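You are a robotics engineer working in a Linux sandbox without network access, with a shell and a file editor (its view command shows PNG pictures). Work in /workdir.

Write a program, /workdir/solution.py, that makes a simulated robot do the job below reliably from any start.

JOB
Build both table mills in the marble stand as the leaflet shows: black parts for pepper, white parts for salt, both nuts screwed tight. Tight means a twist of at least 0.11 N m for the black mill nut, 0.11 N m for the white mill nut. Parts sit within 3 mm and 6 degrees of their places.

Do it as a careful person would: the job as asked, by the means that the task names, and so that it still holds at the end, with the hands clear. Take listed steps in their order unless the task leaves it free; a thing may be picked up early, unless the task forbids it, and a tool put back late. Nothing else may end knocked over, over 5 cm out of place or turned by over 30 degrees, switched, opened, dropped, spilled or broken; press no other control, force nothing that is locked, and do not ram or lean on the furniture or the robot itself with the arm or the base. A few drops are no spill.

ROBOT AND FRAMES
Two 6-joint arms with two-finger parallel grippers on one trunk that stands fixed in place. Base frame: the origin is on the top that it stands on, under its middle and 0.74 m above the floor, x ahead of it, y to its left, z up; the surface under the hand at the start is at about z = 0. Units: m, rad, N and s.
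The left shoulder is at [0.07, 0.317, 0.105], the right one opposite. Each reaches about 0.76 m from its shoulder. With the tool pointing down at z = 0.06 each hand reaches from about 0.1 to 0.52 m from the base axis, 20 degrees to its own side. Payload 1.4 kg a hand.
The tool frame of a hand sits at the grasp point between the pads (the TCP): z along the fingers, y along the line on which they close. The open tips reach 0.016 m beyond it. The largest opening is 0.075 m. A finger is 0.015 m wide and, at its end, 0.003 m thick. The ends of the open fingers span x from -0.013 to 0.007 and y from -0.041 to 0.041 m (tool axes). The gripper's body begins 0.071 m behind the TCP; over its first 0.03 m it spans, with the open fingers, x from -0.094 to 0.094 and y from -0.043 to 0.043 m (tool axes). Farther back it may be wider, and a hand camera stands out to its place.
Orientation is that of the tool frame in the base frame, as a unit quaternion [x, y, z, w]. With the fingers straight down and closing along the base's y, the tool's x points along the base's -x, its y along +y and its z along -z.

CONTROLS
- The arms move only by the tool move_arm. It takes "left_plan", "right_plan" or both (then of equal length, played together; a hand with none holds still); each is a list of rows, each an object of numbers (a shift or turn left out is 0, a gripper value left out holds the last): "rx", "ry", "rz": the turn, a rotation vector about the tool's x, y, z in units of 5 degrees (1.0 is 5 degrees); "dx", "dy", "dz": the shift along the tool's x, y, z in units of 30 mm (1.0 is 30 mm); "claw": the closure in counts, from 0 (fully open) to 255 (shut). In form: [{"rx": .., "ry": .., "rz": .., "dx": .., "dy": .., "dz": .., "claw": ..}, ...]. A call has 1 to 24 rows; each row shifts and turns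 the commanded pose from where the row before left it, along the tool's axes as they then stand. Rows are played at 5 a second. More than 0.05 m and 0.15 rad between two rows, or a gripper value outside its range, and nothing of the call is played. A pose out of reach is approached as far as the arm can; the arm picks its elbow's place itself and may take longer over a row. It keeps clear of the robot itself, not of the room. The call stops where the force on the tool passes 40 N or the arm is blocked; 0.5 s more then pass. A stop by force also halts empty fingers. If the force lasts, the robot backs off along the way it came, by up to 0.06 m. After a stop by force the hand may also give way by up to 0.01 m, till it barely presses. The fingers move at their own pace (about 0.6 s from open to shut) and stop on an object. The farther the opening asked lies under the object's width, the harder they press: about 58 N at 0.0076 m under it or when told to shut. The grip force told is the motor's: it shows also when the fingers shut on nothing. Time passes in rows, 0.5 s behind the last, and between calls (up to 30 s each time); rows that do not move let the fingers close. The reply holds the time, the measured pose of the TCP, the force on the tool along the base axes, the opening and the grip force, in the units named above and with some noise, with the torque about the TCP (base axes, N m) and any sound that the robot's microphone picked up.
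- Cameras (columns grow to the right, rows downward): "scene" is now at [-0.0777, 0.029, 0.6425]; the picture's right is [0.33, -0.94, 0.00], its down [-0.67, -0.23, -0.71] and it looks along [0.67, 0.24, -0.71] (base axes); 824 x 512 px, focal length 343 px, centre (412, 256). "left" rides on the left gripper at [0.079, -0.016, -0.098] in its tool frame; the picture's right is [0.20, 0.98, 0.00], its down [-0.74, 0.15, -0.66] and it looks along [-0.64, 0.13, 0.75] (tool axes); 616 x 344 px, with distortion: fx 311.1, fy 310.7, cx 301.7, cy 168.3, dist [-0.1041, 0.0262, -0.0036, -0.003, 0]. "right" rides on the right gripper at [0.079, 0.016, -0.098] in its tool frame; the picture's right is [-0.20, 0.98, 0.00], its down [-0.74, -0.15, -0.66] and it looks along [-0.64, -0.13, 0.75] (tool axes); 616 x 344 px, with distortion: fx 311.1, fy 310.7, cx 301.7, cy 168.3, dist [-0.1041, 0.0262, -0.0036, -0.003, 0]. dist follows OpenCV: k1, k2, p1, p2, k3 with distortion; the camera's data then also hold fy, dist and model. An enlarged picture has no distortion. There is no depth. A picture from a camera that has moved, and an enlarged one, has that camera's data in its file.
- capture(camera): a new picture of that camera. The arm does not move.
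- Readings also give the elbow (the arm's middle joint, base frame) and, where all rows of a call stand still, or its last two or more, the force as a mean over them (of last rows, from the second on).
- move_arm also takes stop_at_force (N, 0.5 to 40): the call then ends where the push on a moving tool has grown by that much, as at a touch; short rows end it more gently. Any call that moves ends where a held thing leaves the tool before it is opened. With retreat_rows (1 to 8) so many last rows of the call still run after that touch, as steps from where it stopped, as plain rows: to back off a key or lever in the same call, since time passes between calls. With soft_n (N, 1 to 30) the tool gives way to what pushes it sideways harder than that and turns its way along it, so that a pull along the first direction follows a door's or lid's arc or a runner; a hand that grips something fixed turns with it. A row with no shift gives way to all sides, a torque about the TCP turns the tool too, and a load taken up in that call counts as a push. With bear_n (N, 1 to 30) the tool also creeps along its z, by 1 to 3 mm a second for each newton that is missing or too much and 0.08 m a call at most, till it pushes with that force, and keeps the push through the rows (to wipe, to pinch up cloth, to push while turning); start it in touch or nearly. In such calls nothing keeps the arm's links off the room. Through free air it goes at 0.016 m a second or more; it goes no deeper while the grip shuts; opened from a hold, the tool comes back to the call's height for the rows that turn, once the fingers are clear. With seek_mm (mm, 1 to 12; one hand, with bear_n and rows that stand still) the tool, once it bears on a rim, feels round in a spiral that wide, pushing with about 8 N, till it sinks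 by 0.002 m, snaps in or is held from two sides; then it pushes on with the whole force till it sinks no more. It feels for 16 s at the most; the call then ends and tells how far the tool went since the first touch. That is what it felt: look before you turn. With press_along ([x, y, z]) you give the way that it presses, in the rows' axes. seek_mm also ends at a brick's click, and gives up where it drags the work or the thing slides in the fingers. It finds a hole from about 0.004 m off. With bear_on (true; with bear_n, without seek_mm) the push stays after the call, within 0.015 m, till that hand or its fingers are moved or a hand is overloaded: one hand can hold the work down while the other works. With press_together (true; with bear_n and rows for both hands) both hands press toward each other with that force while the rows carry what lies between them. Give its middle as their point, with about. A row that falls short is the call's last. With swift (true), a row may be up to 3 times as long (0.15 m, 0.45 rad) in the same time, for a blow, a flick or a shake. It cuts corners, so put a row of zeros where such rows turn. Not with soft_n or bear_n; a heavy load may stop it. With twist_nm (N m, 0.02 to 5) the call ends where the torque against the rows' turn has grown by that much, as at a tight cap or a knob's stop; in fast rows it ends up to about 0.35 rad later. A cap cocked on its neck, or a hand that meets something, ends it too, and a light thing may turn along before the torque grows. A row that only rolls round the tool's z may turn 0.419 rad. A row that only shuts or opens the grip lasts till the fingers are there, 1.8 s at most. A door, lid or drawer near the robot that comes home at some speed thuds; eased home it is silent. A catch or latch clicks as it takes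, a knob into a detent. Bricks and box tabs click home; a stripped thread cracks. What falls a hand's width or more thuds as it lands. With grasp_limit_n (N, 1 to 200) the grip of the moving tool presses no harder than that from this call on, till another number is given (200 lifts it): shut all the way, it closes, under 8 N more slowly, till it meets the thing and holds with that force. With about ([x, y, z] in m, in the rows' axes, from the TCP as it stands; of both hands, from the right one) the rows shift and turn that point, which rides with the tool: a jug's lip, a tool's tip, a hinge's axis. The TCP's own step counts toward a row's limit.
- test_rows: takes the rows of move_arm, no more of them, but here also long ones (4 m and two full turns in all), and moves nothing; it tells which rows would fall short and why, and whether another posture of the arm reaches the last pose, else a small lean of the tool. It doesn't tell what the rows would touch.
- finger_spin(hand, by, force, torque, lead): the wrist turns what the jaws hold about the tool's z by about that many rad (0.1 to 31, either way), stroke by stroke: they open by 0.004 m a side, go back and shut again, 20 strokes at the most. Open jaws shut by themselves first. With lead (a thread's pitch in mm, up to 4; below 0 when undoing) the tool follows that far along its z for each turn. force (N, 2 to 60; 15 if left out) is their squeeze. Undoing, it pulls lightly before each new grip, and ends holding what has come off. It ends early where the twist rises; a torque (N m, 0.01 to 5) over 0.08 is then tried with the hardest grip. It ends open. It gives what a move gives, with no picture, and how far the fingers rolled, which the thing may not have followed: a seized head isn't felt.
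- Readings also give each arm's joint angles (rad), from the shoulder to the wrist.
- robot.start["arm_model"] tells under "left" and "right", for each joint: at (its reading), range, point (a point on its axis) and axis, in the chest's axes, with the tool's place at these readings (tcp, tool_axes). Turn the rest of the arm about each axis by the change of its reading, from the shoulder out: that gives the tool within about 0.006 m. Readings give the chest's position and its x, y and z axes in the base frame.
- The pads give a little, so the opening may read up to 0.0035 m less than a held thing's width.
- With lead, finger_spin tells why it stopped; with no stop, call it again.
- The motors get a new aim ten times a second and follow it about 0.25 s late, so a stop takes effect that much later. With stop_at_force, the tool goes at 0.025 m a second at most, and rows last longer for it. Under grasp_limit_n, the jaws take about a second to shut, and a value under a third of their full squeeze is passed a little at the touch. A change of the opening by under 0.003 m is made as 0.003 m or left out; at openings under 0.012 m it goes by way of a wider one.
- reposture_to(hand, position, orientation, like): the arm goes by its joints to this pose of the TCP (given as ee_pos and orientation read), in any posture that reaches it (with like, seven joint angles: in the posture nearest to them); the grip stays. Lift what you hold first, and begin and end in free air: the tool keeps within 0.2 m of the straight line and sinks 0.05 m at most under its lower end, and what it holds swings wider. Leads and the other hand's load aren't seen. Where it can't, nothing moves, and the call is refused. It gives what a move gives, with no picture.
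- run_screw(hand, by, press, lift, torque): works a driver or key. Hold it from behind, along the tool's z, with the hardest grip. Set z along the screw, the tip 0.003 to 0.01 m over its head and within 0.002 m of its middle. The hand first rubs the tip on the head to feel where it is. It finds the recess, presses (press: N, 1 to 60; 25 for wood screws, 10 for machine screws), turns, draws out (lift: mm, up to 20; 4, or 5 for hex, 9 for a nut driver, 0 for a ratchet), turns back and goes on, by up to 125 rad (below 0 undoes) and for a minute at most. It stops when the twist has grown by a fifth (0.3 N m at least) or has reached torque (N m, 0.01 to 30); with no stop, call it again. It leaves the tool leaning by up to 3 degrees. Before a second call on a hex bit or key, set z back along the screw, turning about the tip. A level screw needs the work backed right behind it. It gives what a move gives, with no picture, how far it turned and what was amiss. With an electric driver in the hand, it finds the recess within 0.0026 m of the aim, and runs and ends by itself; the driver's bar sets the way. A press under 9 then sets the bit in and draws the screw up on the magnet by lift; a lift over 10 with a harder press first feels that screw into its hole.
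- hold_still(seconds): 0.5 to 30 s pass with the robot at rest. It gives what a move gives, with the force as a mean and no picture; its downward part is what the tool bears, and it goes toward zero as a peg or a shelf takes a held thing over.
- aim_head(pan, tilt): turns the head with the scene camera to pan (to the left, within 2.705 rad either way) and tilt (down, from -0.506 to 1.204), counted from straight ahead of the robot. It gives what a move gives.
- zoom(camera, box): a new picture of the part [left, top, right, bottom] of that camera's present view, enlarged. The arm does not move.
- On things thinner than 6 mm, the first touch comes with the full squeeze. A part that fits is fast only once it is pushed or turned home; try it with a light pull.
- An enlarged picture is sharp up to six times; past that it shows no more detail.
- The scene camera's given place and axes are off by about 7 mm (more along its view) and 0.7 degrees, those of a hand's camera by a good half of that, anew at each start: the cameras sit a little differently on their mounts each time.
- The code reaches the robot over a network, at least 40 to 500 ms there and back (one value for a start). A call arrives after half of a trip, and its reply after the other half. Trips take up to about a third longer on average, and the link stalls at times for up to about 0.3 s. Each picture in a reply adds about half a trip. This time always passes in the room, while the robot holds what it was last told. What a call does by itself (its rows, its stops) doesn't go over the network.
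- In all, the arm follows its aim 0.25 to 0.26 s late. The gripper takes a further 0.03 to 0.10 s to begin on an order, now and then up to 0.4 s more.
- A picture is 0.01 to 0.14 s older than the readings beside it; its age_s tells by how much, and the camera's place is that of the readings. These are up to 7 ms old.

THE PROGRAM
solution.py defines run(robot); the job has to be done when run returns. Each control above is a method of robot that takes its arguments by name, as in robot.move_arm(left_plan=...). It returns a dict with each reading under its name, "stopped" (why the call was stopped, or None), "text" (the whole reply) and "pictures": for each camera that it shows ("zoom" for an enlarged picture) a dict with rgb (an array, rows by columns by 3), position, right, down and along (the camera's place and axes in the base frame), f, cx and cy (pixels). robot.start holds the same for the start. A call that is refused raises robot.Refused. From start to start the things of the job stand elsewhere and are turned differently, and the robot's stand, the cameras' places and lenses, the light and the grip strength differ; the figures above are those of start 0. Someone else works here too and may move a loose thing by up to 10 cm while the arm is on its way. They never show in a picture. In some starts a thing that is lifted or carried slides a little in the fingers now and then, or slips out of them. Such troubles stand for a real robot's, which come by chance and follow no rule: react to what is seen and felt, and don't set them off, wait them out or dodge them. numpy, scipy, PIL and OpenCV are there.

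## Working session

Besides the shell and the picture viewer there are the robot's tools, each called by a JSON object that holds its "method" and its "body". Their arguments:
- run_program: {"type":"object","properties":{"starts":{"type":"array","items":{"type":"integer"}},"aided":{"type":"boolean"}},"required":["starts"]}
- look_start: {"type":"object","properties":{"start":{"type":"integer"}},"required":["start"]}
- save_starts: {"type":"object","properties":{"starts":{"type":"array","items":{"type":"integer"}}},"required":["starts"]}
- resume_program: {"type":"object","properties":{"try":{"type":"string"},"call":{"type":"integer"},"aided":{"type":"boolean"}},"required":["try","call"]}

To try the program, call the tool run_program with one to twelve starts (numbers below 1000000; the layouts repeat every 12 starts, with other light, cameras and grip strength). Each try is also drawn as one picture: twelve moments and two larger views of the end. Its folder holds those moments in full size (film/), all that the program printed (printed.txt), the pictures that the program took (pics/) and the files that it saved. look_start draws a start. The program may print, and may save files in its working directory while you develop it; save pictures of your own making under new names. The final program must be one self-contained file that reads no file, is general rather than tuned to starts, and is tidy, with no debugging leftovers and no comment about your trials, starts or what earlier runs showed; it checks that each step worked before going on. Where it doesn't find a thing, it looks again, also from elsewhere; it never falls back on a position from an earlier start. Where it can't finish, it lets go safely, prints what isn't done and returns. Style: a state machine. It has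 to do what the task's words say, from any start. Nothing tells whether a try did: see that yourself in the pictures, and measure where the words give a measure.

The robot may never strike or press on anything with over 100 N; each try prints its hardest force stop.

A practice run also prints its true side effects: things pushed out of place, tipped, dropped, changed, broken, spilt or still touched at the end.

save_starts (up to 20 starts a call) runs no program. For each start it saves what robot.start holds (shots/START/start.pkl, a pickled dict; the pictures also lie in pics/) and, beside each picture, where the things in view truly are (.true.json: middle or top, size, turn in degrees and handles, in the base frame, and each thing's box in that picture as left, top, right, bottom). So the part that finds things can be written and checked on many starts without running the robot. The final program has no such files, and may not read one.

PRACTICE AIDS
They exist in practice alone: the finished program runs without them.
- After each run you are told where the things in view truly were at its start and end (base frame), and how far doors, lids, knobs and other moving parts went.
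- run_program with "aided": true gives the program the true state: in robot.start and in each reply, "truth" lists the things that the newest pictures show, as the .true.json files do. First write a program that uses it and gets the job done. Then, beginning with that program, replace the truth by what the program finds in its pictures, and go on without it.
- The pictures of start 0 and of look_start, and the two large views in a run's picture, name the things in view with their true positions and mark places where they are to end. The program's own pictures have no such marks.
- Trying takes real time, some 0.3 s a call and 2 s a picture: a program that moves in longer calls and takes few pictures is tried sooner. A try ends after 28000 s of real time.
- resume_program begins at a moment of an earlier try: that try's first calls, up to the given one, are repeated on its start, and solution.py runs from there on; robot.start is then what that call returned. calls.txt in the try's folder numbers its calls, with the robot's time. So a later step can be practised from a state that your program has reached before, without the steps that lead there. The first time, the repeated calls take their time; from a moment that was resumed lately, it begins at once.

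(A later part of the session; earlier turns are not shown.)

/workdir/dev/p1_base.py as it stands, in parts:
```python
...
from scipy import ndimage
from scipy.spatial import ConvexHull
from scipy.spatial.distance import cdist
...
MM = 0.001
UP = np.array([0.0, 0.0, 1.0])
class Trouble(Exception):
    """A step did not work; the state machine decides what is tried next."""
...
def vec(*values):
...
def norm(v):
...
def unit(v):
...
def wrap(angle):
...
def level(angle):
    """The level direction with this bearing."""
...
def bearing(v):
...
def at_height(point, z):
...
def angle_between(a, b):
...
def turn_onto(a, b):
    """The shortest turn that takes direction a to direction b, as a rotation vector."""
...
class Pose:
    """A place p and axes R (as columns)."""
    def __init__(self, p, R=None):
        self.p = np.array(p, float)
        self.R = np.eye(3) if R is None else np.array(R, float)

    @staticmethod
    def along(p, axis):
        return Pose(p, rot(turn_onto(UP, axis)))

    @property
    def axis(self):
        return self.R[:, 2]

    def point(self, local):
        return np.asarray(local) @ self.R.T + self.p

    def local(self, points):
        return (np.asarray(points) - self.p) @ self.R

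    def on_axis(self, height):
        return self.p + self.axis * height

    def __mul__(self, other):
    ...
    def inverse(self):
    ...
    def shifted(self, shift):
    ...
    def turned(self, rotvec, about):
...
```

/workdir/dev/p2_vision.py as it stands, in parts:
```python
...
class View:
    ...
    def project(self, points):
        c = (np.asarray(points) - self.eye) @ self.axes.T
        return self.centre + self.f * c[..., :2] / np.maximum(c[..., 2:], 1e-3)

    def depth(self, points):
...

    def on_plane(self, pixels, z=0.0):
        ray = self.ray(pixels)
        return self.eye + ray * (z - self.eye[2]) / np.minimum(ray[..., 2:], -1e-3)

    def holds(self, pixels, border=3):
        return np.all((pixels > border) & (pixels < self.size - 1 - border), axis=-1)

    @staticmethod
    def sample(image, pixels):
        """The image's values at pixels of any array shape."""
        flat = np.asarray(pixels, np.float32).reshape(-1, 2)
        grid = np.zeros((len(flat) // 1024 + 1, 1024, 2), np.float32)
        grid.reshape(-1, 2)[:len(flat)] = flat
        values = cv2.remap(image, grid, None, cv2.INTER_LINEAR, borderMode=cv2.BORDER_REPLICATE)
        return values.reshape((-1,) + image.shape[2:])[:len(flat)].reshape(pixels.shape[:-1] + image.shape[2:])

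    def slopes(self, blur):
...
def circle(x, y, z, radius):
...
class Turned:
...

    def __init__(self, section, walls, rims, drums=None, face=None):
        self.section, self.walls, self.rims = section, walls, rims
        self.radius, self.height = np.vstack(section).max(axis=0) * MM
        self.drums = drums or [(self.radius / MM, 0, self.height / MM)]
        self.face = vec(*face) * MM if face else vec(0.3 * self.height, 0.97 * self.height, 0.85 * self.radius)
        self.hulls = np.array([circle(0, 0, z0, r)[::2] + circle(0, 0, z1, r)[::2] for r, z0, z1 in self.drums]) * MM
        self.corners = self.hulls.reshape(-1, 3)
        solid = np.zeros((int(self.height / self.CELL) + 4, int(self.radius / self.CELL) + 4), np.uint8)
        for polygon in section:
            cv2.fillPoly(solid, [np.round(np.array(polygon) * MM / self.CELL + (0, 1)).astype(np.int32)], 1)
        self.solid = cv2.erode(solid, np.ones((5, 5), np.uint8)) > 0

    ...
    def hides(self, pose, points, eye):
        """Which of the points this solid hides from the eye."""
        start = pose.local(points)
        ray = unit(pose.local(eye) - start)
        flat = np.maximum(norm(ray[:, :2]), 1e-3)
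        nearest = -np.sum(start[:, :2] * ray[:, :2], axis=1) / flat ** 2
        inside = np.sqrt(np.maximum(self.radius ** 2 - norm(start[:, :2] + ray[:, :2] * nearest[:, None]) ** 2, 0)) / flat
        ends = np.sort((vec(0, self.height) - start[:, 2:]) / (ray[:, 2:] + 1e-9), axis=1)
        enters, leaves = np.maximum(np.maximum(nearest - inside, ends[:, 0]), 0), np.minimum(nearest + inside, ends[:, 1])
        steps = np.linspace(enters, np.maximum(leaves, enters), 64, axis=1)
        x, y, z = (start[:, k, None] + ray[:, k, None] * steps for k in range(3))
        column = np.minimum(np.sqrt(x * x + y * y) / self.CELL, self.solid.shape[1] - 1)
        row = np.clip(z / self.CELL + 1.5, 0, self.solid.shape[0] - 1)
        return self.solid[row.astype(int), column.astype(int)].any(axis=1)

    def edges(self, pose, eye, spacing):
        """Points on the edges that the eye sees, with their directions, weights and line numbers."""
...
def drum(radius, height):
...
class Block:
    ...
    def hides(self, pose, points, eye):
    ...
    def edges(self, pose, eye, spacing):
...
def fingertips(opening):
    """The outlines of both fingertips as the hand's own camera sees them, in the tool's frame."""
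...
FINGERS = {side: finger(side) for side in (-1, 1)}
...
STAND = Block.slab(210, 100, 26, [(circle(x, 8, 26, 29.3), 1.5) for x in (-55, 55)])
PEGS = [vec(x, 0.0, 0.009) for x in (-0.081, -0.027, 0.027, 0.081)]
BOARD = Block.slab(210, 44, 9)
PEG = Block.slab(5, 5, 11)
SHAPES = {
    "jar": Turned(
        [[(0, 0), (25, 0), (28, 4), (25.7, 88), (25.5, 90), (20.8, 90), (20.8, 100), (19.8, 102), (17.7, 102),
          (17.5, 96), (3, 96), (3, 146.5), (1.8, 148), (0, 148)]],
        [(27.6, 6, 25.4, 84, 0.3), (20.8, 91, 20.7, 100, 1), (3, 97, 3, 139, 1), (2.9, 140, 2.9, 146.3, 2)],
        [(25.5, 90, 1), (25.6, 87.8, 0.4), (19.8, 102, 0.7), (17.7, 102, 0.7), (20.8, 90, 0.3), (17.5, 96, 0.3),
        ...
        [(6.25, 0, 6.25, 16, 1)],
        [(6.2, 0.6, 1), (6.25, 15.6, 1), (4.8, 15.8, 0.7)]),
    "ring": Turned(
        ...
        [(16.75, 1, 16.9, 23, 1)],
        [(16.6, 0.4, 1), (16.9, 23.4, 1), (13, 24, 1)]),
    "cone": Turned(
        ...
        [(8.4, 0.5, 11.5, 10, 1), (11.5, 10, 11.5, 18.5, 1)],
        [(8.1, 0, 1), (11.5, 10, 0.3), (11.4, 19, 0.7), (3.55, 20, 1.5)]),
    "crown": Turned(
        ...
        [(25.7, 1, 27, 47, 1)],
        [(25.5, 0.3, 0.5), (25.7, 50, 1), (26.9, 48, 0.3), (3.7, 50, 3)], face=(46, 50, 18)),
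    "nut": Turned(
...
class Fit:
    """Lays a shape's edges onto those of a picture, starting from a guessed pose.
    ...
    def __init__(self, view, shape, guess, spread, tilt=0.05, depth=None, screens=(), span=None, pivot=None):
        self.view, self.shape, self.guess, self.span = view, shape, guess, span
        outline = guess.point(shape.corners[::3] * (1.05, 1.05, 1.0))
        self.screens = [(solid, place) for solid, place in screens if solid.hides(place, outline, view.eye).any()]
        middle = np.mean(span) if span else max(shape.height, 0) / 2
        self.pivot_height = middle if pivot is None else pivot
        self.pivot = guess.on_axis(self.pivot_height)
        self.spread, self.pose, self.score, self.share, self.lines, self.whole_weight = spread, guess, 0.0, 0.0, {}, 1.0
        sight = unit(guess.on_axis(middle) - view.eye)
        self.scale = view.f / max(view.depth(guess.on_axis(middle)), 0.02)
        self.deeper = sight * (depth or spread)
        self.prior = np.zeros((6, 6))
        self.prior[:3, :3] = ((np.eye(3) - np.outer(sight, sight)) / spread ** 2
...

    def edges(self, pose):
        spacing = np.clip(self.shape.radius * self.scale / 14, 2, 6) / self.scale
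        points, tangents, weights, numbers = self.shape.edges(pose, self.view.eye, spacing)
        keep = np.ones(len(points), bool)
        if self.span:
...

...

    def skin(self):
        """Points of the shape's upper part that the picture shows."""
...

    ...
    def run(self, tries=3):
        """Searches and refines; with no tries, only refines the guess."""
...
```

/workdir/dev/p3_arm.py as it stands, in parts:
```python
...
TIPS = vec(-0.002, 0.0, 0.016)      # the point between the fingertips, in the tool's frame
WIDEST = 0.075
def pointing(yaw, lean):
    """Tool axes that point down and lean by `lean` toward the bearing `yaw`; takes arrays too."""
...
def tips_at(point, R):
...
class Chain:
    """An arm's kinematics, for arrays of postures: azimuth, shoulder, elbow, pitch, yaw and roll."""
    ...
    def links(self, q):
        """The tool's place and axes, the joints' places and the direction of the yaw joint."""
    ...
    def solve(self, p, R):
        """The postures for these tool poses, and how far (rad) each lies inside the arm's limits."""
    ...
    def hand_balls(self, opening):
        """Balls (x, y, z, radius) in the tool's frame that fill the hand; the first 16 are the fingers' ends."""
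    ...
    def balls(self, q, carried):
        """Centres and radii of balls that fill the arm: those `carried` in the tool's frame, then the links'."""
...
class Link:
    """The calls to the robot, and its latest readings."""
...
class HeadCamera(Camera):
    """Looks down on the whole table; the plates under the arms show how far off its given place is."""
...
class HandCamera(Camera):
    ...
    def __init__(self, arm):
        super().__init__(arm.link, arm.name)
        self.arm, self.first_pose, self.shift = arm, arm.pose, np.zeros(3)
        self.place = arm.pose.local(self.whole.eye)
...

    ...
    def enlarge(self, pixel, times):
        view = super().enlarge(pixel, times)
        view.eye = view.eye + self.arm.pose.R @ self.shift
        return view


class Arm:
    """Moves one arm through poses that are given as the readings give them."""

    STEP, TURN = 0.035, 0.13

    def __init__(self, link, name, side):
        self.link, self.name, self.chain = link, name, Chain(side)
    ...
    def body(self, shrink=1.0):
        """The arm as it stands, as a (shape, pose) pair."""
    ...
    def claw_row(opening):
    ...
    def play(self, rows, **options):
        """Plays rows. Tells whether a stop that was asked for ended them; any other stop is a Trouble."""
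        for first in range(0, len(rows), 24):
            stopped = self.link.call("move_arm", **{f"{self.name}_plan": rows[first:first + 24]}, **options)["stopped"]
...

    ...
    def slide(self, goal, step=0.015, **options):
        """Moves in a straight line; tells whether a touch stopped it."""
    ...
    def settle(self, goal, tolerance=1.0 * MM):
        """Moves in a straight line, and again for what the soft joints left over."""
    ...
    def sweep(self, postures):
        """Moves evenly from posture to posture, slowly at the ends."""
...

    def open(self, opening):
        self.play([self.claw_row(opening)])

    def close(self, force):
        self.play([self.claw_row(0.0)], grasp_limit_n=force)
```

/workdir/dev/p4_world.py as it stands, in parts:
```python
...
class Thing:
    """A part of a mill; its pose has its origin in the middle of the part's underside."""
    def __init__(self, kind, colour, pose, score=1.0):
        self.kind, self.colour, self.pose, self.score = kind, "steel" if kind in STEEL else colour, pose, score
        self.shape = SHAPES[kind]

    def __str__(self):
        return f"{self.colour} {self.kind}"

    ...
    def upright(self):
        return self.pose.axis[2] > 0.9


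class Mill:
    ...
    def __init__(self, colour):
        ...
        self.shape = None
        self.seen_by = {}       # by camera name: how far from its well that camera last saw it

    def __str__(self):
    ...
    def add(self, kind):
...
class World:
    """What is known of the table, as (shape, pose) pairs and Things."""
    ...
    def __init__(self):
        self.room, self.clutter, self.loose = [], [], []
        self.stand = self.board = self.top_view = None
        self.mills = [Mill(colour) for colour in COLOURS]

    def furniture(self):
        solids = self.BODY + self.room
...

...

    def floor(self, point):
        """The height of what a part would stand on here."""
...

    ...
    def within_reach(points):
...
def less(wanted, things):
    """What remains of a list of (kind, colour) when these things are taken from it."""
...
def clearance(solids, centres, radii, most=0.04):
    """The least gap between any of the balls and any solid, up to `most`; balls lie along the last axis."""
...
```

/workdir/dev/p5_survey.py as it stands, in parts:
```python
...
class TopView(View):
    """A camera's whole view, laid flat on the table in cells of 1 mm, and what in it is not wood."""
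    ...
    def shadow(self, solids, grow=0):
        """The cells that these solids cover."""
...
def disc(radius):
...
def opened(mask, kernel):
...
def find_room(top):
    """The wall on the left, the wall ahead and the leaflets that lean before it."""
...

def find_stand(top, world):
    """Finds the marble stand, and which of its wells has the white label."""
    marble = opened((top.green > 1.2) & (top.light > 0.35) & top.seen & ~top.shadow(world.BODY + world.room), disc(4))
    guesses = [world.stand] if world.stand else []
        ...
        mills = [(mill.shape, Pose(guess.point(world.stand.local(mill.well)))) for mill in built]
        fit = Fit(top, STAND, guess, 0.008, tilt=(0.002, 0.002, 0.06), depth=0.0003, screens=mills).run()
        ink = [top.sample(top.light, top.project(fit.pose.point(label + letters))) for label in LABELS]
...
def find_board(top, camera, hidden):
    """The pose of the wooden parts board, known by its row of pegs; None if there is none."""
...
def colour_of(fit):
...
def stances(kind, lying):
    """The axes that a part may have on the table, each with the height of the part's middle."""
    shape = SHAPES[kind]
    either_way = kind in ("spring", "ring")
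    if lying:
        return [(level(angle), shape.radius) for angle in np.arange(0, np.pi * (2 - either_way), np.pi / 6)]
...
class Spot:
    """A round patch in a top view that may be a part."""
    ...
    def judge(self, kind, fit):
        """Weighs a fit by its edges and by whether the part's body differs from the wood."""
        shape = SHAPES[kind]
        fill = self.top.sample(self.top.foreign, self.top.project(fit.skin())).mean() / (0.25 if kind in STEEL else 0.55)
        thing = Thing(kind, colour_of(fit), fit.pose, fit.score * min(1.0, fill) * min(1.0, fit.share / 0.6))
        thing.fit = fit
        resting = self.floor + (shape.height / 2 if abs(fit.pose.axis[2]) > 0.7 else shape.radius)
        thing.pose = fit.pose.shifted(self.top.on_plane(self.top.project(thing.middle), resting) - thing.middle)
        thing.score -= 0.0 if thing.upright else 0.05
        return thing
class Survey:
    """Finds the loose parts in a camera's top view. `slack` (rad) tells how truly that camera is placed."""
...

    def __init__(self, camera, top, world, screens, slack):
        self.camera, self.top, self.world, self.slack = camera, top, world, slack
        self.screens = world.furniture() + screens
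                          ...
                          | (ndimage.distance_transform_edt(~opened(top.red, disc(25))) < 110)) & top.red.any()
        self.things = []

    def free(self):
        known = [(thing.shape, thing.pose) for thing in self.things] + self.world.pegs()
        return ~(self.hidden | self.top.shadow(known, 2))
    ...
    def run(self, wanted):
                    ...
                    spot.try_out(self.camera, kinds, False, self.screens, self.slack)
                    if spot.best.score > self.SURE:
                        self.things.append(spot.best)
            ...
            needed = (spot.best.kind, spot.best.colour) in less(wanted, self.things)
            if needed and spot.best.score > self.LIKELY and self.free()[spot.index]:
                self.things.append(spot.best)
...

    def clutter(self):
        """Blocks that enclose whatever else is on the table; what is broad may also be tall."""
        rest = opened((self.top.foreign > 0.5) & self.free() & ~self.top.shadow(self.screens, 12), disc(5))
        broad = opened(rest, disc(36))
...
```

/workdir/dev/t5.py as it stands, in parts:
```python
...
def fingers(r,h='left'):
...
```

```bash
cd /workdir/dev; cat > p6_plan.py <<'E'

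# ---------------------------------------------------------------------------------- planning

PARK = vec(0.0, -0.5, 1.1, 0.97, 0.0, 0.0)      # out of the head camera's sight of the table
TURNS = np.arange(-np.pi, np.pi, np.pi / 18)


def grid(*ranges):
    return [values.ravel() for values in np.meshgrid(*ranges, indexing="ij")]


def filling(shape):
    """Small balls (x, y, z, radius) just under a part's skin."""
    return np.array([(*point, 3) for r, low, high in shape.drums
                     for z in np.linspace(low + 3, high - 3, int((high - low) / 25) + 2)
                     for point in circle(0, 0, z, r - 3)[:40:5 if r > 7 else 40]]) * MM


class Planner:
    """Judges an arm's postures against solids, and finds ways among them."""

    MARGIN = 0.012

    def __init__(self, arm, solids, opening, chance):
        self.arm, self.chain, self.solids, self.chance = arm, arm.chain, solids, chance
        self.carried = self.chain.hand_balls(opening)
        self.carried[:, 3] += np.minimum(0.06 * norm(self.carried[:, :3] - TIPS), 0.01)
        if arm.load:
            load = filling(arm.load.shape)
            self.carried = np.vstack([self.carried, np.c_[arm.grip.point(load[:, :3]), load[:, 3]]])

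    def room(self, q):
        """For each posture, the least gap to a solid or to the arm itself, and the lowest point's height."""
        centres, radii = self.chain.balls(q, self.carried)
        hand, upper = slice(0, len(self.carried) + 2, 3), slice(-5, None)
        own = norm(centres[..., hand, None, :] - centres[..., None, upper, :]) - radii[hand, None] - radii[upper]
        gaps = np.minimum(clearance(self.solids, centres[..., :-2, :], radii[:-2]), own.min(axis=(-1, -2)))
        return gaps, (centres[..., 2] - radii).min(axis=-1)

    def judge(self, p, R, floor=0.0):
        """Takes rows of tool poses. Gives their postures and, by row, the least slack and room."""
        q, slack = self.chain.solve(p, np.broadcast_to(R, p.shape + (3,)))
        slack = slack.min(axis=1)
        room = np.full(len(p), -1.0)
        if (slack > 0.04).any():
            gaps, lowest = self.room(q[slack > 0.04])
            room[slack > 0.04] = np.where(lowest.min(axis=1) > floor - 0.004, gaps.min(axis=1), -1.0)
        return q, slack, room

    @staticmethod
    def discomfort(slack, room):
        return 3 * np.maximum(0.25 - slack, 0) + 80 * np.maximum(0.012 - room, 0) + 300 * np.maximum(0.002 - room, 0)

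    def near(self, q):
        """Postures above and behind this one."""
        p, R = self.chain.links(q)[:2]
        shifts = np.array([way * length for way in (UP, -R[:, 2]) for length in (0.03, 0.07, 0.12)])
        moved, slack = self.chain.solve(p + shifts, np.broadcast_to(R, (len(shifts), 3, 3)))
        raised = [q + vec(0, -back, fold, 0, 0, 0) for back in (0.2, 0.45, 0.8) for fold in (0.0, 0.6 * back)]
        return list(moved[slack > 0]) + raised + [vec(q[0], -0.3, 1.3, 1.2, 0, 0)]

    def passable(self, a, b, ends, margin):
        """Whether the even move from a to b keeps the margin; near the `ends` of the way, less will do."""
        count = int(max(norm(self.chain.links(a)[0] - self.chain.links(b)[0]) / 0.01, np.abs(b - a).max() / 0.03)) + 2
        q = np.linspace(a, b, count)
        p, _, (*_, wrist), _ = self.chain.links(q)
        out = np.sum((wrist - self.chain.base)[:, :2] * np.c_[np.cos(q[:, 0]), np.sin(q[:, 0])], axis=1)
        needed = np.min([gap - 0.002 + 0.25 * norm(p - place) for place, gap in ends], axis=0)
        return out.min() > 0.04 and np.all(np.minimum(*self.room(q)) > np.minimum(needed, margin))

    def route(self, goal):
        """The shortest free way from the arm's posture to this one, over a growing set of stops."""
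        stops = [self.arm.posture, goal]
        ends = [(self.chain.links(q)[0], min(gaps[0] for gaps in self.room(q[None]))) for q in stops]
        stops += [np.clip(q, Chain.LOW + 0.05, Chain.HIGH - 0.05) for end in stops for q in self.near(end)]
        for margin in self.MARGIN * vec(1.5, 1.0, 0.7, 0.4):
            q = np.array(stops)
            q = q[(np.minimum(*self.room(q)) > margin / 2) | (np.arange(len(q)) < 2)]
            p = self.chain.links(q)[0]
            lengths, free = cdist(p, p) + 0.1 * cdist(q, q) + 0.03, set()
            while (before := shortest_path(lengths, indices=1, return_predecessors=True)[1])[0] >= 0:
                way = [0]
                while way[-1] != 1:
                    way.append(before[way[-1]])
                for i, j in zip(way, way[1:]):
                    if (i, j) not in free and not self.passable(q[i], q[j], ends, margin):
                        lengths[i, j] = lengths[j, i] = 0.0
                        break
                    free.add((i, j))
                else:
                    return q[way]
            more = q[self.chance.integers(len(q), size=16)] + self.chance.normal(0, 0.25, (16, 6))
            stops += list(np.clip(more, Chain.LOW + 0.05, Chain.HIGH - 0.05))
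        raise Trouble(f"there is no free way for the {self.arm.name} arm")

    def vantage(self, points, screens, leans, across=None):
        """A posture from which the hand's camera sees these points well; if asked, from `across` a line of sight."""
        camera = self.arm.camera
        yaw, lean, distance = grid(TURNS + self.chance.uniform(0, 0.17), leans, (0.21, 0.25, 0.3, 0.36, 0.44))
        R = pointing(yaw, lean)
        sight = R @ camera.sight
        eyes = points.mean(axis=0) - distance[:, None] * sight
        q, slack, room = self.judge((eyes - R @ camera.place)[:, None], R[:, None], floor=0.03)
        good = (room > 0.02) & (slack > 0.1)
        if not good.any():
            return np.inf, None
        hidden = [np.any([shape.hides(pose, eyes[good], point) for shape, pose in screens], axis=0) for point in points]
        cost = 4 * np.mean(hidden, axis=0) + 2.5 * distance[good] + 10 * (0.04 - room[good]) + np.maximum(0.3 - slack[good], 0)
        if across is not None:
            cost += 2 * (sight[good] @ across) ** 2
        return cost.min(), q[good][np.argmin(cost), 0]


class Crew:
    """The arms and the head camera, with what they know of the table."""

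    def __init__(self, robot):
        self.link = Link(robot)
        self.left, self.right = self.arms = Arm(self.link, "left", 1), Arm(self.link, "right", -1)
        self.world, self.head, self.chance = World(), None, np.random.default_rng(0)

    def planner(self, arm, opening=None, without=()):
        other = self.right if arm is self.left else self.left
        return Planner(arm, self.world.solids(without) + [other.body()], opening or arm.opening, self.chance)

    def travel(self, arm, posture):
        arm.sweep(self.planner(arm).route(posture))
        goal = Pose(*arm.chain.links(posture)[:2])
        if norm(arm.pose.p - goal.p) > 0.03:
            raise Trouble(f"the {arm.name} arm did not get to where it was sent")
        arm.check_load()

    def park(self, arm):
        if np.abs(arm.posture - PARK).max() > 0.15:
            self.travel(arm, PARK)

    def wake(self):
        """Raises both hands straight off the table, parks them and trues all cameras."""
        for arm in self.arms:
            tips, yaw = arm.pose.point(TIPS), arm.posture[0]
            arm.slide(tips_at(tips + 0.03 * UP, pointing(yaw, 0.15)))
            arm.slide(tips_at(at_height(tips, 0.22) - 0.02 * level(yaw), pointing(yaw, 0.55)))
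            arm.camera.true_up()
            arm.sweep([arm.posture, PARK])
            arm.camera.true_up()
        self.head = HeadCamera(self.link)
E
cat > p7_scout.py <<'E'

# ---------------------------------------------------------------------------------- looking about

class Scout:
    """Keeps the world up to date."""

    def __init__(self, crew):
        self.crew, self.world = crew, crew.world
        self.last_glance = self.blind = None
        self.mistaken = []      # Things that a close look did not bear out

    def credible(self, thing):
        return not any(thing.kind == other.kind and norm(thing.middle - other.middle) < 0.015 for other in self.mistaken)

    def survey(self):
        """Looks over the whole table with the head camera."""
        world, head = self.world, self.crew.head
        top = TopView(head, 3)
        arms = [arm.body(0.85) for arm in self.crew.arms]
        world.room = world.room or find_room(top)
        find_stand(top, world, arms)
        survey = Survey(head, top, world, arms, 0.01, self.credible)
        world.board = find_board(top, head, survey.hidden) or world.board
        screens = survey.screens + [(thing.shape, thing.pose) for thing in world.loose if thing.kind == "jar"]
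        kept = [thing for thing in world.loose if thing.hidden(screens, top.eye)]
        found = survey.run(less(world.wanted(), kept + [arm.load for arm in self.crew.arms if arm.load]))
        world.loose = found + [thing for thing in kept if not thing.among(found)]
        world.clutter = survey.clutter(kept)
        cells = np.stack(grid(np.arange(0, 0.7, 0.015), np.arange(-0.5, 0.8, 0.015), [0.008]), axis=1)
        cells = cells[world.within_reach(cells) & (clearance(world.solids(), cells[:, None], 0.0) > 0.004)]
        self.blind = cells[top.sample(np.float32(~survey.free()), top.project(cells)) > 0.5]
        self.last_glance = TopView(head, 1), survey.screens + [(thing.shape, thing.pose) for thing in world.loose]
        self.last_glance = self.glance()

    def glance(self):
        arms = [arm.body(1.2) for arm in self.crew.arms]
        return TopView(self.crew.head, 1), arms, list(self.world.loose)

    def unchanged(self):
        """Whether a glance shows the table as it was, but for what the arms did since."""
        (before, arms_before, things), (now, arms, _) = self.last_glance, self.glance()
        taken = [(thing.shape, thing.pose) for thing in things if thing not in self.world.loose]
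        mills = [(drum(36, 165), Pose(mill.well)) for mill in self.world.mills]
        expected = now.shadow(arms_before + arms + taken + mills + self.world.room, 14)
        changed = opened(np.abs(now.foreign - before.foreign) > 0.5, disc(3)) & ~expected
        self.last_glance = now, arms, list(self.world.loose)
        return not changed.any()

    def search(self):
        """Looks with a hand's camera into the largest stretch of table that no camera has seen yet."""
        crew, world = self.crew, self.world
        crowd = cdist(self.blind, self.blind) < 0.07
        patch = crowd[np.argmax(crowd.sum(axis=1) * (1.3 - norm(self.blind - world.stand.p)))]
        points, self.blind = self.blind[patch], self.blind[~patch]
        marks = points[:: len(points) // 8 + 1]
        views = [(*crew.planner(arm, WIDEST).vantage(marks, world.solids(), (0.0, 0.3, 0.6)), arm) for arm in crew.arms]
        cost, posture, arm = min(views, key=lambda view: view[0])
        if cost > 4.5:
            return
        arm.open(WIDEST)
        crew.travel(arm, posture)
        top = TopView(arm.camera, 2)
        known = [(thing.shape, thing.pose) for thing in world.loose]
        survey = Survey(arm.camera, top, world, [arm.body() for arm in crew.arms], 0.06, self.credible)
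        survey.hidden |= np.hypot(top.x[:, None] - marks[:, 0].mean(), top.y - marks[:, 1].mean()) > 0.17
        survey.known = world.loose
        world.loose += survey.run(less(world.wanted(), world.loose))
        seen = top.sample(np.float32(~(survey.hidden | top.shadow(survey.screens + known, 25))), top.project(self.blind))
        self.blind = self.blind[seen < 0.5]
        crew.park(arm)
E
sed -i '/self.last_glance = TopView(head, 1), survey.screens/d' p7_scout.py
cat > p8_pick.py <<'E'

# ---------------------------------------------------------------------------------- picking and putting down

HOLDS = {"jar": 0.076, "spring": 0.005, "ring": 0.012, "cone": 0.011, "crown": 0.025, "nut": 0.005}  # fingertips' height
TOPPLES = {"jar": 0.25, "spring": 0.55, "ring": 0.8, "cone": 0.5, "crown": 0.65, "nut": 0.8}   # tilts that it rights itself from
GRIP_FORCE = 30


class Gone(Trouble):
    """A part is not where it was thought to be."""


def table_leans(kind):
    """The leans at which the hand can bring a part down on the table."""
    return np.arange(-0.5, {"jar": 1.21, "crown": 0.76}.get(kind, 0.66), 0.05)


class Picker:
    """Takes parts off the table and puts them down again."""

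    BACK = 0.08     # how far behind a grasp the hand stops for its first look

    def __init__(self, crew):
        self.crew, self.world = crew, crew.world

    def leans_over(self, mill, kind, leans):
        """Which of these leans let the left hand bring a part over its mill."""
        yaw, lean = grid(TURNS, leans)
        R = pointing(yaw, lean)
        tips = mill.well + UP * (HOLDS[kind] + GATES[kind][0] + 0.025)
        slack = self.crew.left.chain.solve(tips - R @ TIPS, R)[1].reshape(len(TURNS), -1)
        return (slack > 0.15).sum(axis=0) >= (7 if kind == "nut" else 3)

    def grasp(self, arm, thing, mill):
        """The cost and the tool's pose of this arm's best grasp, one that fits the part in or serves toward it."""
        shape, kind, axis = thing.shape, thing.kind, thing.pose.axis
        floor = thing.middle[2] - thing.rest_height
        yaws = bearing(axis) + vec(0, np.pi) if thing.lying else TURNS + self.crew.chance.uniform(0, 0.17)
        leans = np.arange(0.5 if kind == "jar" else 0.1, 0.66, 0.05) if thing.upright else np.arange(-0.5, 0.66, 0.05)
        yaw, lean = grid(yaws, leans)
        R = pointing(yaw, lean)
        if thing.upright:
            tips = thing.pose.on_axis(HOLDS[kind])
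            direct = np.tile(self.leans_over(mill, kind, leans), len(yaws)) & (arm is self.crew.left)
            cost = np.abs(lean - 0.35) + 1.5 * ~direct
        else:
            tips = at_height(thing.middle, floor + min(HOLDS[kind], HOLDS["nut"] if shape.height < 0.03 else 1))
            if thing.lying:
                depth = np.clip((shape.radius - 0.001 - 0.008 * np.abs(np.sin(lean))) / np.cos(lean), 0, 0.012)
                tips = thing.pose.on_axis(min(shape.height / 2, 0.065)) + R[..., 2] * depth[:, None]
            up = -np.einsum("nij,i->nj", R, axis)
            wanted = np.arctan2(up[:, 0], up[:, 2])[:, None] + np.pi * np.arange(1 + shape.reversible)
            cost = 3 * np.abs(wrap(wanted[..., None] - table_leans(kind))).min(axis=(1, 2))
        p = tips - R @ TIPS
        ways = [p - R[..., 2] * back for back in np.linspace(0, self.BACK, 5)] + [p + UP * 0.03]
        planner = self.crew.planner(arm, thing.opening, without=(thing, BOARD if floor > 0.005 else None, STAND if floor > 0.02 else None))
        q, slack, room = planner.judge(np.stack(ways, axis=1), R[:, None], floor)
        cost = cost + planner.discomfort(slack, room) + 0.25 * np.abs(q[:, 0, 5]) + self.crew.chance.uniform(0, 0.1 + thing.tries, len(p))
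        best = np.argmin(cost)
        return cost[best], Pose(p[best], R[best])

    def choose(self, things, mill):
        """The arm, the part and the grasp that promise the least trouble."""
        options = [(*self.grasp(arm, thing, mill), arm, thing) for thing in things for arm in self.crew.arms]
        cost, grasp, arm, thing = min(options, key=lambda option: option[0] + option[3].tries - option[3].score)
        if cost > 12:
            thing.tries += 1
            raise Trouble(f"neither hand can get at the {thing}")
        return arm, thing, grasp

    def look(self, arm, shape, guess, spread, tilt, others=()):
        view = arm.camera.look(guess.point(shape.corners), 1.5 * spread + 0.003)
        return Fit(view, shape, guess, spread, tilt, screens=arm.fingers() + list(others)).run()

    def recognise(self, arm, thing):
        """Finds the part from where the hand waits; it may be of a like kind, or lie otherwise than was thought."""
        screens = arm.fingers() + self.world.furniture()
        view = arm.camera.look(thing.pose.point(thing.shape.corners), 0.04)
        first = Fit(view, thing.shape, thing.pose, 0.014, 0.07, screens=screens).run(4)
        view = arm.camera.look(first.pose.point(thing.shape.corners), 0.012 + thing.shape.radius / 2)
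        middle, floor = first.pose.on_axis(thing.shape.height / 2), thing.middle[2] - thing.rest_height
        kinds = next(kinds for kinds in Spot.KINDS.values() if thing.kind in kinds)
        fits = [(thing.kind, Fit(view, thing.shape, first.pose, 0.003, 0.04, screens=screens).run())]
        for lying in (False, True):
            if fits[0][1].score > 0.8 and lying and not thing.lying:
                break
            for kind in [thing.kind] if lying or thing.shape.radius > 0.02 else kinds:
                for axis, _ in stances(kind, lying):
                    guess = Pose.along(middle - axis * SHAPES[kind].height / 2, axis)
                    fits.append((kind, Fit(view, SHAPES[kind], guess, 0.004, vec(0.07, 0.07, 0.2), 0.012, screens).run(1)))
        self.fits = fits
        kind, fit = max(fits, key=lambda entry: entry[1].evidence)
        if fit.score < 0.55 or fit.share < 0.35:
            raise Gone(f"the {thing} is not where it was seen")
        return Thing(kind, colour_of(fit), fit.pose, fit.score)

    def pick(self, arm, thing, grasp):
        """Goes to the part and takes it. If it turns out to differ from what was known, only notes that."""
        arm.open(thing.opening)
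        waiting = grasp.shifted(-grasp.axis * self.BACK)
        self.crew.travel(arm, arm.chain.solve(waiting.p, waiting.R)[0])
        seen = self.recognise(arm, thing)
        if seen.shape.reversible and seen.pose.axis @ thing.pose.axis < 0:
            seen.pose = Pose.along(seen.pose.on_axis(seen.shape.height), -seen.pose.axis)
        if str(seen) != str(thing) or angle_between(seen.pose.axis, thing.pose.axis) > 0.4 or norm(seen.middle - thing.middle) > 0.03:
            self.world.replace(thing, seen)
            return False
        turn = turn_onto(thing.pose.axis, seen.pose.axis)
        grip = grasp.turned(turn, thing.middle).shifted(seen.middle - thing.middle).inverse() * seen.pose
        self.close_in(arm, thing, seen.pose, grip)
        self.world.loose.remove(thing)
        self.lift(arm, 0.03)
        return True

    def close_in(self, arm, thing, pose, grip):
        """Steers the open hand, by its camera, until the part lies in it as `grip` says, and shuts it."""
        for back in (0.035, 0.012, 0.0, 0.0, 0.0):
            goal = pose * grip.inverse()
            touched = arm.slide(goal.shifted(-goal.axis * back), step=0.008 if back else 0.004, stop_at_force=None if back > 0.02 else 12)
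            fit = self.look(arm, thing.shape, pose, 0.005 if back > 0.02 else 0.003, 0.02)
            if fit.score < 0.45:
                raise Trouble(f"the {thing} was lost from sight")
            pose = fit.pose
            miss = norm(arm.pose.local(pose.on_axis(thing.shape.height / 2)) - grip.on_axis(thing.shape.height / 2))
            if not back and miss < (0.003 if touched else 0.0013):
                break
        if miss > 0.005:
            raise Trouble(f"the fingers did not get round the {thing}")
        arm.take(thing, pose, GRIP_FORCE)

    def lift(self, arm, height):
        arm.slide(arm.pose.shifted(UP * height), step=0.008)
        arm.check_load()
        fit = self.look(arm, arm.load.shape, arm.pose * arm.grip, 0.002, 0.05)
        if fit.score > 0.45:
            arm.grip = arm.pose.inverse() * fit.pose

    def put_down(self, arm):
        """Stands the held part, as upright as the hand can, on a free spot that suits the left hand."""
        thing, world = arm.load, self.world
        shape, grip = thing.shape, arm.grip
        spots = np.stack(grid(np.arange(0.16, 0.5, 0.02), np.arange(-0.16, 0.6, 0.02), [0.012]), axis=1)
        reach = norm((spots - self.crew.left.chain.base)[:, :2])
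        space = clearance(world.solids(), spots[:, None], shape.radius, most=0.07)
        merit = space - 0.2 * np.abs(reach - 0.33) - 0.05 * norm(spots - arm.pose.p)
        merit[(space < 0.02) | (reach < 0.2) | (reach > 0.5) | (norm(spots - arm.chain.base) > 0.58)] = -1
        order = np.argsort(-merit)[:60:3]
        leans = table_leans(thing.kind)
        heights = pointing(0.0, leans)[:, 2] @ grip.axis
        leans = leans[np.argsort(-(np.abs(heights) if shape.reversible else heights))[:4]]
        number, yaw, lean = grid(order, TURNS[::2], leans)
        R = pointing(yaw, lean)
        axis = R @ grip.axis
        tilt = np.arccos(np.abs(axis[:, 2]) if shape.reversible else axis[:, 2])
        outward = np.sum(unit(axis * vec(1, 1, 0)) * unit(spots[number] - self.crew.left.chain.base), axis=1)
        cost = 4 * tilt - 20 * merit[number] + np.where(tilt > TOPPLES[thing.kind], 3 - outward, 0)
        p = spots[number] - R @ grip.on_axis(shape.height / 2)
        p[:, 2] = -(grip.point(shape.corners) @ R[:, 2].T).min(axis=0)
        ways = np.stack([p, p + UP * 0.025, p - R[..., 2] * 0.06], axis=1)
        planner = self.crew.planner(arm, thing.opening)
        q, slack, room = planner.judge(ways, R[:, None])
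        cost += planner.discomfort(slack, room) + 0.25 * np.abs(q[:, 0, 5])
        best = np.argmin(cost)
        if room[best] < 0:
            raise Trouble(f"there is no free spot for the {thing}")
        self.crew.travel(arm, q[best, 1])
        arm.settle(Pose(p[best] + UP * 0.014, R[best]), 0.002)
        arm.slide(Pose(p[best] - UP * 0.016, R[best]), step=0.002, stop_at_force=6)
        thing.pose = arm.pose * grip
        arm.let_go()
        arm.slide(arm.pose.shifted(-arm.pose.axis * 0.06), step=0.01)
        world.replace(None, thing)
E
python - <<'E'
s=open('p1_base.py').read()
s=s.replace("from scipy.spatial import ConvexHull","from scipy.sparse.csgraph import shortest_path\nfrom scipy.spatial import ConvexHull")
open('p1_base.py','w').write(s)

s=open('p2_vision.py').read()
s=s.replace("drums=None, face=None):\n        self.section, self.walls, self.rims = section, walls, rims","drums=None, face=None, reversible=False):\n        self.section, self.walls, self.rims, self.reversible = section, walls, rims, reversible")
s=s.replace("[(6.2, 0.6, 1), (6.25, 15.6, 1), (4.8, 15.8, 0.7)]),","[(6.2, 0.6, 1), (6.25, 15.6, 1), (4.8, 15.8, 0.7), (4.8, 0.2, 0.7)], reversible=True),")
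s=s.replace("[(16.6, 0.4, 1), (16.9, 23.4, 1), (13, 24, 1)]),","[(16.6, 0.4, 1), (16.9, 23.4, 1), (13, 24, 1), (13, 0, 1)], reversible=True),")
s=s.replace("(8.1, 0, 1), (11.5, 10, 0.3), (11.4, 19, 0.7), (3.55, 20, 1.5)]","(8.1, 0, 1), (11.5, 10, 0.3), (11.4, 19, 0.7), (3.55, 20, 1.5), (3.55, 0, 1.5)]")
s=s.replace("(25.5, 0.3, 0.5), (25.7, 50, 1), (26.9, 48, 0.3), (3.7, 50, 3)]","(25.5, 0.3, 0.5), (25.7, 50, 1), (26.9, 48, 0.3), (3.7, 50, 3), (22, 0, 0.5)]")
s=s.replace("enters, leaves = np.maximum(np.maximum(nearest - inside, ends[:, 0]), 0), np.minimum(nearest + inside, ends[:, 1])",
"enters = np.maximum(np.maximum(nearest - inside, ends[:, 0]), 0)\n        leaves = np.minimum(np.minimum(nearest + inside, ends[:, 1]), norm(pose.local(eye) - start))")
s=s.replace('''    def skin(self):''','''    @property
    def evidence(self):
        """The score, raised for a shape that explains much: for choosing among shapes."""
        return self.score + 0.06 * np.log(self.score * self.share * self.whole_weight * self.spacing / 0.1 + 1e-3)

    def skin(self):''')
s=s.replace('''        spacing = np.clip(self.shape.radius * self.scale / 14, 2, 6) / self.scale
        points, tangents, weights, numbers = self.shape.edges(pose, self.view.eye, spacing)''','''        points, tangents, weights, numbers = self.shape.edges(pose, self.view.eye, self.spacing)''')
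s=s.replace("        self.deeper = sight","        self.spacing = np.clip(shape.radius * self.scale / 14, 2, 6) / self.scale\n        self.deeper = sight")
s=s.replace("        return self\n","        self.edges(self.pose)\n        return self\n") if False else s
open('p2_vision.py','w').write(s)

s=open('p3_arm.py').read()
s=s.replace('''        view.eye = view.eye + self.arm.pose.R @ self.shift
        return view
''','''        view.eye = view.eye + self.arm.pose.R @ self.shift
        return view

    def true_up(self):
        """Measures the camera's offset by where it sees its own fingertips; the clearest measurement holds."""
        pose = self.arm.pose
        fit = Fit(self.look(pose.point(vec(0, 0, -0.005)), 0.045), fingertips(self.arm.opening), pose, 0.005, 0.005).run(2)
        if fit.score > self.trust:
            self.trust, self.shift = fit.score, self.shift - pose.local(fit.pose.p)
''')
s=s.replace("self.arm, self.first_pose, self.shift = arm, arm.pose, np.zeros(3)","self.arm, self.first_pose, self.shift, self.trust = arm, arm.pose, np.zeros(3), 0.6")
s=s.replace('''    @staticmethod
    def rows(poses):''','''    def fingers(self):
        """The fingers as they stand, as (shape, pose) pairs."""
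        pose = self.pose
        return [(block, pose * Pose((0, side * self.opening / 2, 0))) for side in (-1, 1) for block in FINGERS[side]]

    @staticmethod
    def rows(poses):''')
s=s.replace('''        for first in range(0, len(rows), 24):''','''        options = {name: value for name, value in options.items() if value is not None}
        for first in range(0, len(rows), 24):''')
a=s.index('    def open(self')
s=s[:a]+'''    def open(self, opening):
        if abs(opening - self.opening) > 0.003:
            self.play([self.claw_row(opening)])

    def take(self, thing, pose, force):
        """Shuts the fingers on a part that was seen at this pose; they draw it to their middle."""
        grip = self.pose.inverse() * pose
        held = grip.on_axis(np.clip(grip.local(TIPS)[2], 0, thing.shape.height))
        grip = grip.turned(turn_onto(grip.axis, grip.axis * vec(1, 0, 1)), held).shifted(vec(0, -held[1], 0))
        self.play([self.claw_row(0.0)], grasp_limit_n=force)
        self.load, self.grip = thing, grip
        self.check_load()

    def holding(self):
        return self.load is not None and -0.0085 < self.opening - 2 * self.load.shape.radius < 0.003

    def check_load(self):
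        if self.load and not self.holding():
            raise Trouble(f"the {self.name} hand has no hold of the {self.load}")

    def let_go(self):
        self.open(self.load.opening)
        self.load = None
'''
open('p3_arm.py','w').write(s)

s=open('p4_world.py').read()
s=s.replace('''        self.shape = SHAPES[kind]

    def __str__(self):
        return f"{self.colour} {self.kind}"''','''        self.shape, self.tries = SHAPES[kind], 0
        self.opening = min(2 * self.shape.radius + 0.02, WIDEST)

    def __str__(self):
        return f"{self.colour} {self.kind}"''')
s=s.replace('''        return self.pose.axis[2] > 0.9
''','''        return self.pose.axis[2] > 0.7

    @property
    def lying(self):
        return abs(self.pose.axis[2]) <= 0.7

    @property
    def rest_height(self):
        """How high its middle is over what it rests on."""
        return self.shape.radius if self.lying else self.shape.height / 2

    def hidden(self, screens, eye):
        points = self.pose.point(self.shape.corners[::4])
        return np.any([shape.hides(pose, points, eye) for shape, pose in screens if pose is not self.pose], axis=0).mean() > 0.3

    def among(self, things):
        return any(self.kind == other.kind and norm(self.middle - other.middle) < 0.02 + self.shape.radius for other in things)
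''')
a=s.index('    def furniture(self'); b=s.index('    def floor(self')
s=s[:a]+'''    def furniture(self, without=()):
        solids = self.BODY + self.room + [(STAND, self.stand)] * bool(self.stand and STAND not in without)
        return solids + [(mill.shape, Pose(mill.well)) for mill in self.mills if mill.parts and mill not in without]

    def pegs(self):
        return [(PEG, self.board * Pose(peg)) for peg in PEGS] if self.board else []

    def solids(self, without=()):
        solids = self.furniture(without) + self.clutter + self.pegs() + [self.MAST]
        solids += [(BOARD, self.board)] * bool(self.board and BOARD not in without)
        return solids + [(thing.shape, thing.pose) for thing in self.loose if thing not in without]

    def replace(self, old, new):
        """Notes a part that a hand has seen or put down, as resting squarely on what is under it."""
        axis = unit(new.pose.axis * (vec(1, 1, 0) if new.lying else UP))
        axis = axis * (-1 if new.shape.reversible and axis[2] < 0 else 1)
        middle = at_height(new.middle, self.floor(new.middle) + new.rest_height)
        new.pose = Pose.along(middle - axis * new.shape.height / 2, axis)
        new.tries = old.tries + 0.3 if old else 0
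        self.loose = [thing for thing in self.loose if thing is not old] + [new]

'''+s[b:]
s=s.replace("        self.seen_by = {}       # by camera name: how far from its well that camera last saw it\n","")
s=s.replace("self.stand = self.board = self.top_view = None","self.stand = self.board = None")
open('p4_world.py','w').write(s)

s=open('p5_survey.py').read()
s=s.replace("def find_stand(top, world):","def find_stand(top, world, arms):")
s=s.replace("~top.shadow(world.BODY + world.room), disc(4))","~top.shadow(world.BODY + world.room + arms), disc(4))")
s=s.replace("screens=mills).run()","screens=mills + arms).run()")
s=s.replace("def __init__(self, camera, top, world, screens, slack):\n        self.camera, self.top, self.world, self.slack = camera, top, world, slack",
 "def __init__(self, camera, top, world, screens, slack, credible):\n        self.camera, self.top, self.world, self.slack, self.credible = camera, top, world, slack, credible")
s=s.replace("        self.things = []\n","        self.things, self.known = [], []\n")
s=s.replace("known = [(thing.shape, thing.pose) for thing in self.things] + self.world.pegs()","known = [(thing.shape, thing.pose) for thing in self.things] + self.world.pegs()")
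s=s.replace("if spot.best.score > self.SURE:","if spot.best.among(self.known) or not self.credible(spot.best):\n                        continue\n                    if spot.best.score > self.SURE:")
s=s.replace("if needed and spot.best.score > self.LIKELY and self.free()[spot.index]:","if needed and spot.best.score > self.LIKELY and self.free()[spot.index] and self.credible(spot.best):")
s=s.replace('''    def clutter(self):''','''    def clutter(self, known):''')
s=s.replace("~self.top.shadow(self.screens, 12), disc(5))","~self.top.shadow(self.screens + [(thing.shape, thing.pose) for thing in known], 12), disc(5))")
s=s.replace('''        resting = self.floor + (shape.height / 2 if abs(fit.pose.axis[2]) > 0.7 else shape.radius)
        thing.pose = fit.pose.shifted(self.top.on_plane(self.top.project(thing.middle), resting) - thing.middle)
''','''        axis = unit(fit.pose.axis * (vec(1, 1, 0) if thing.lying else UP))
        middle = self.top.on_plane(self.top.project(thing.middle), self.floor + thing.rest_height)
        thing.pose = Pose.along(middle - axis * thing.shape.height / 2, axis)
''')
s=s.replace('''        """Weighs a fit by its edges and by whether the part's body differs from the wood."""
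        shape = SHAPES[kind]
''','''        """Weighs a fit by its edges and by whether the part's body differs from the wood."""
''')
s=s.replace('''    either_way = kind in ("spring", "ring")
''','''    either_way = shape.reversible
''')
open('p5_survey.py','w').write(s)
E
ls p*_*.py
```

```text
p1_base.py
p2_vision.py
p3_arm.py
p4_world.py
p5_survey.py
p6_plan.py
p7_scout.py
p8_pick.py
```

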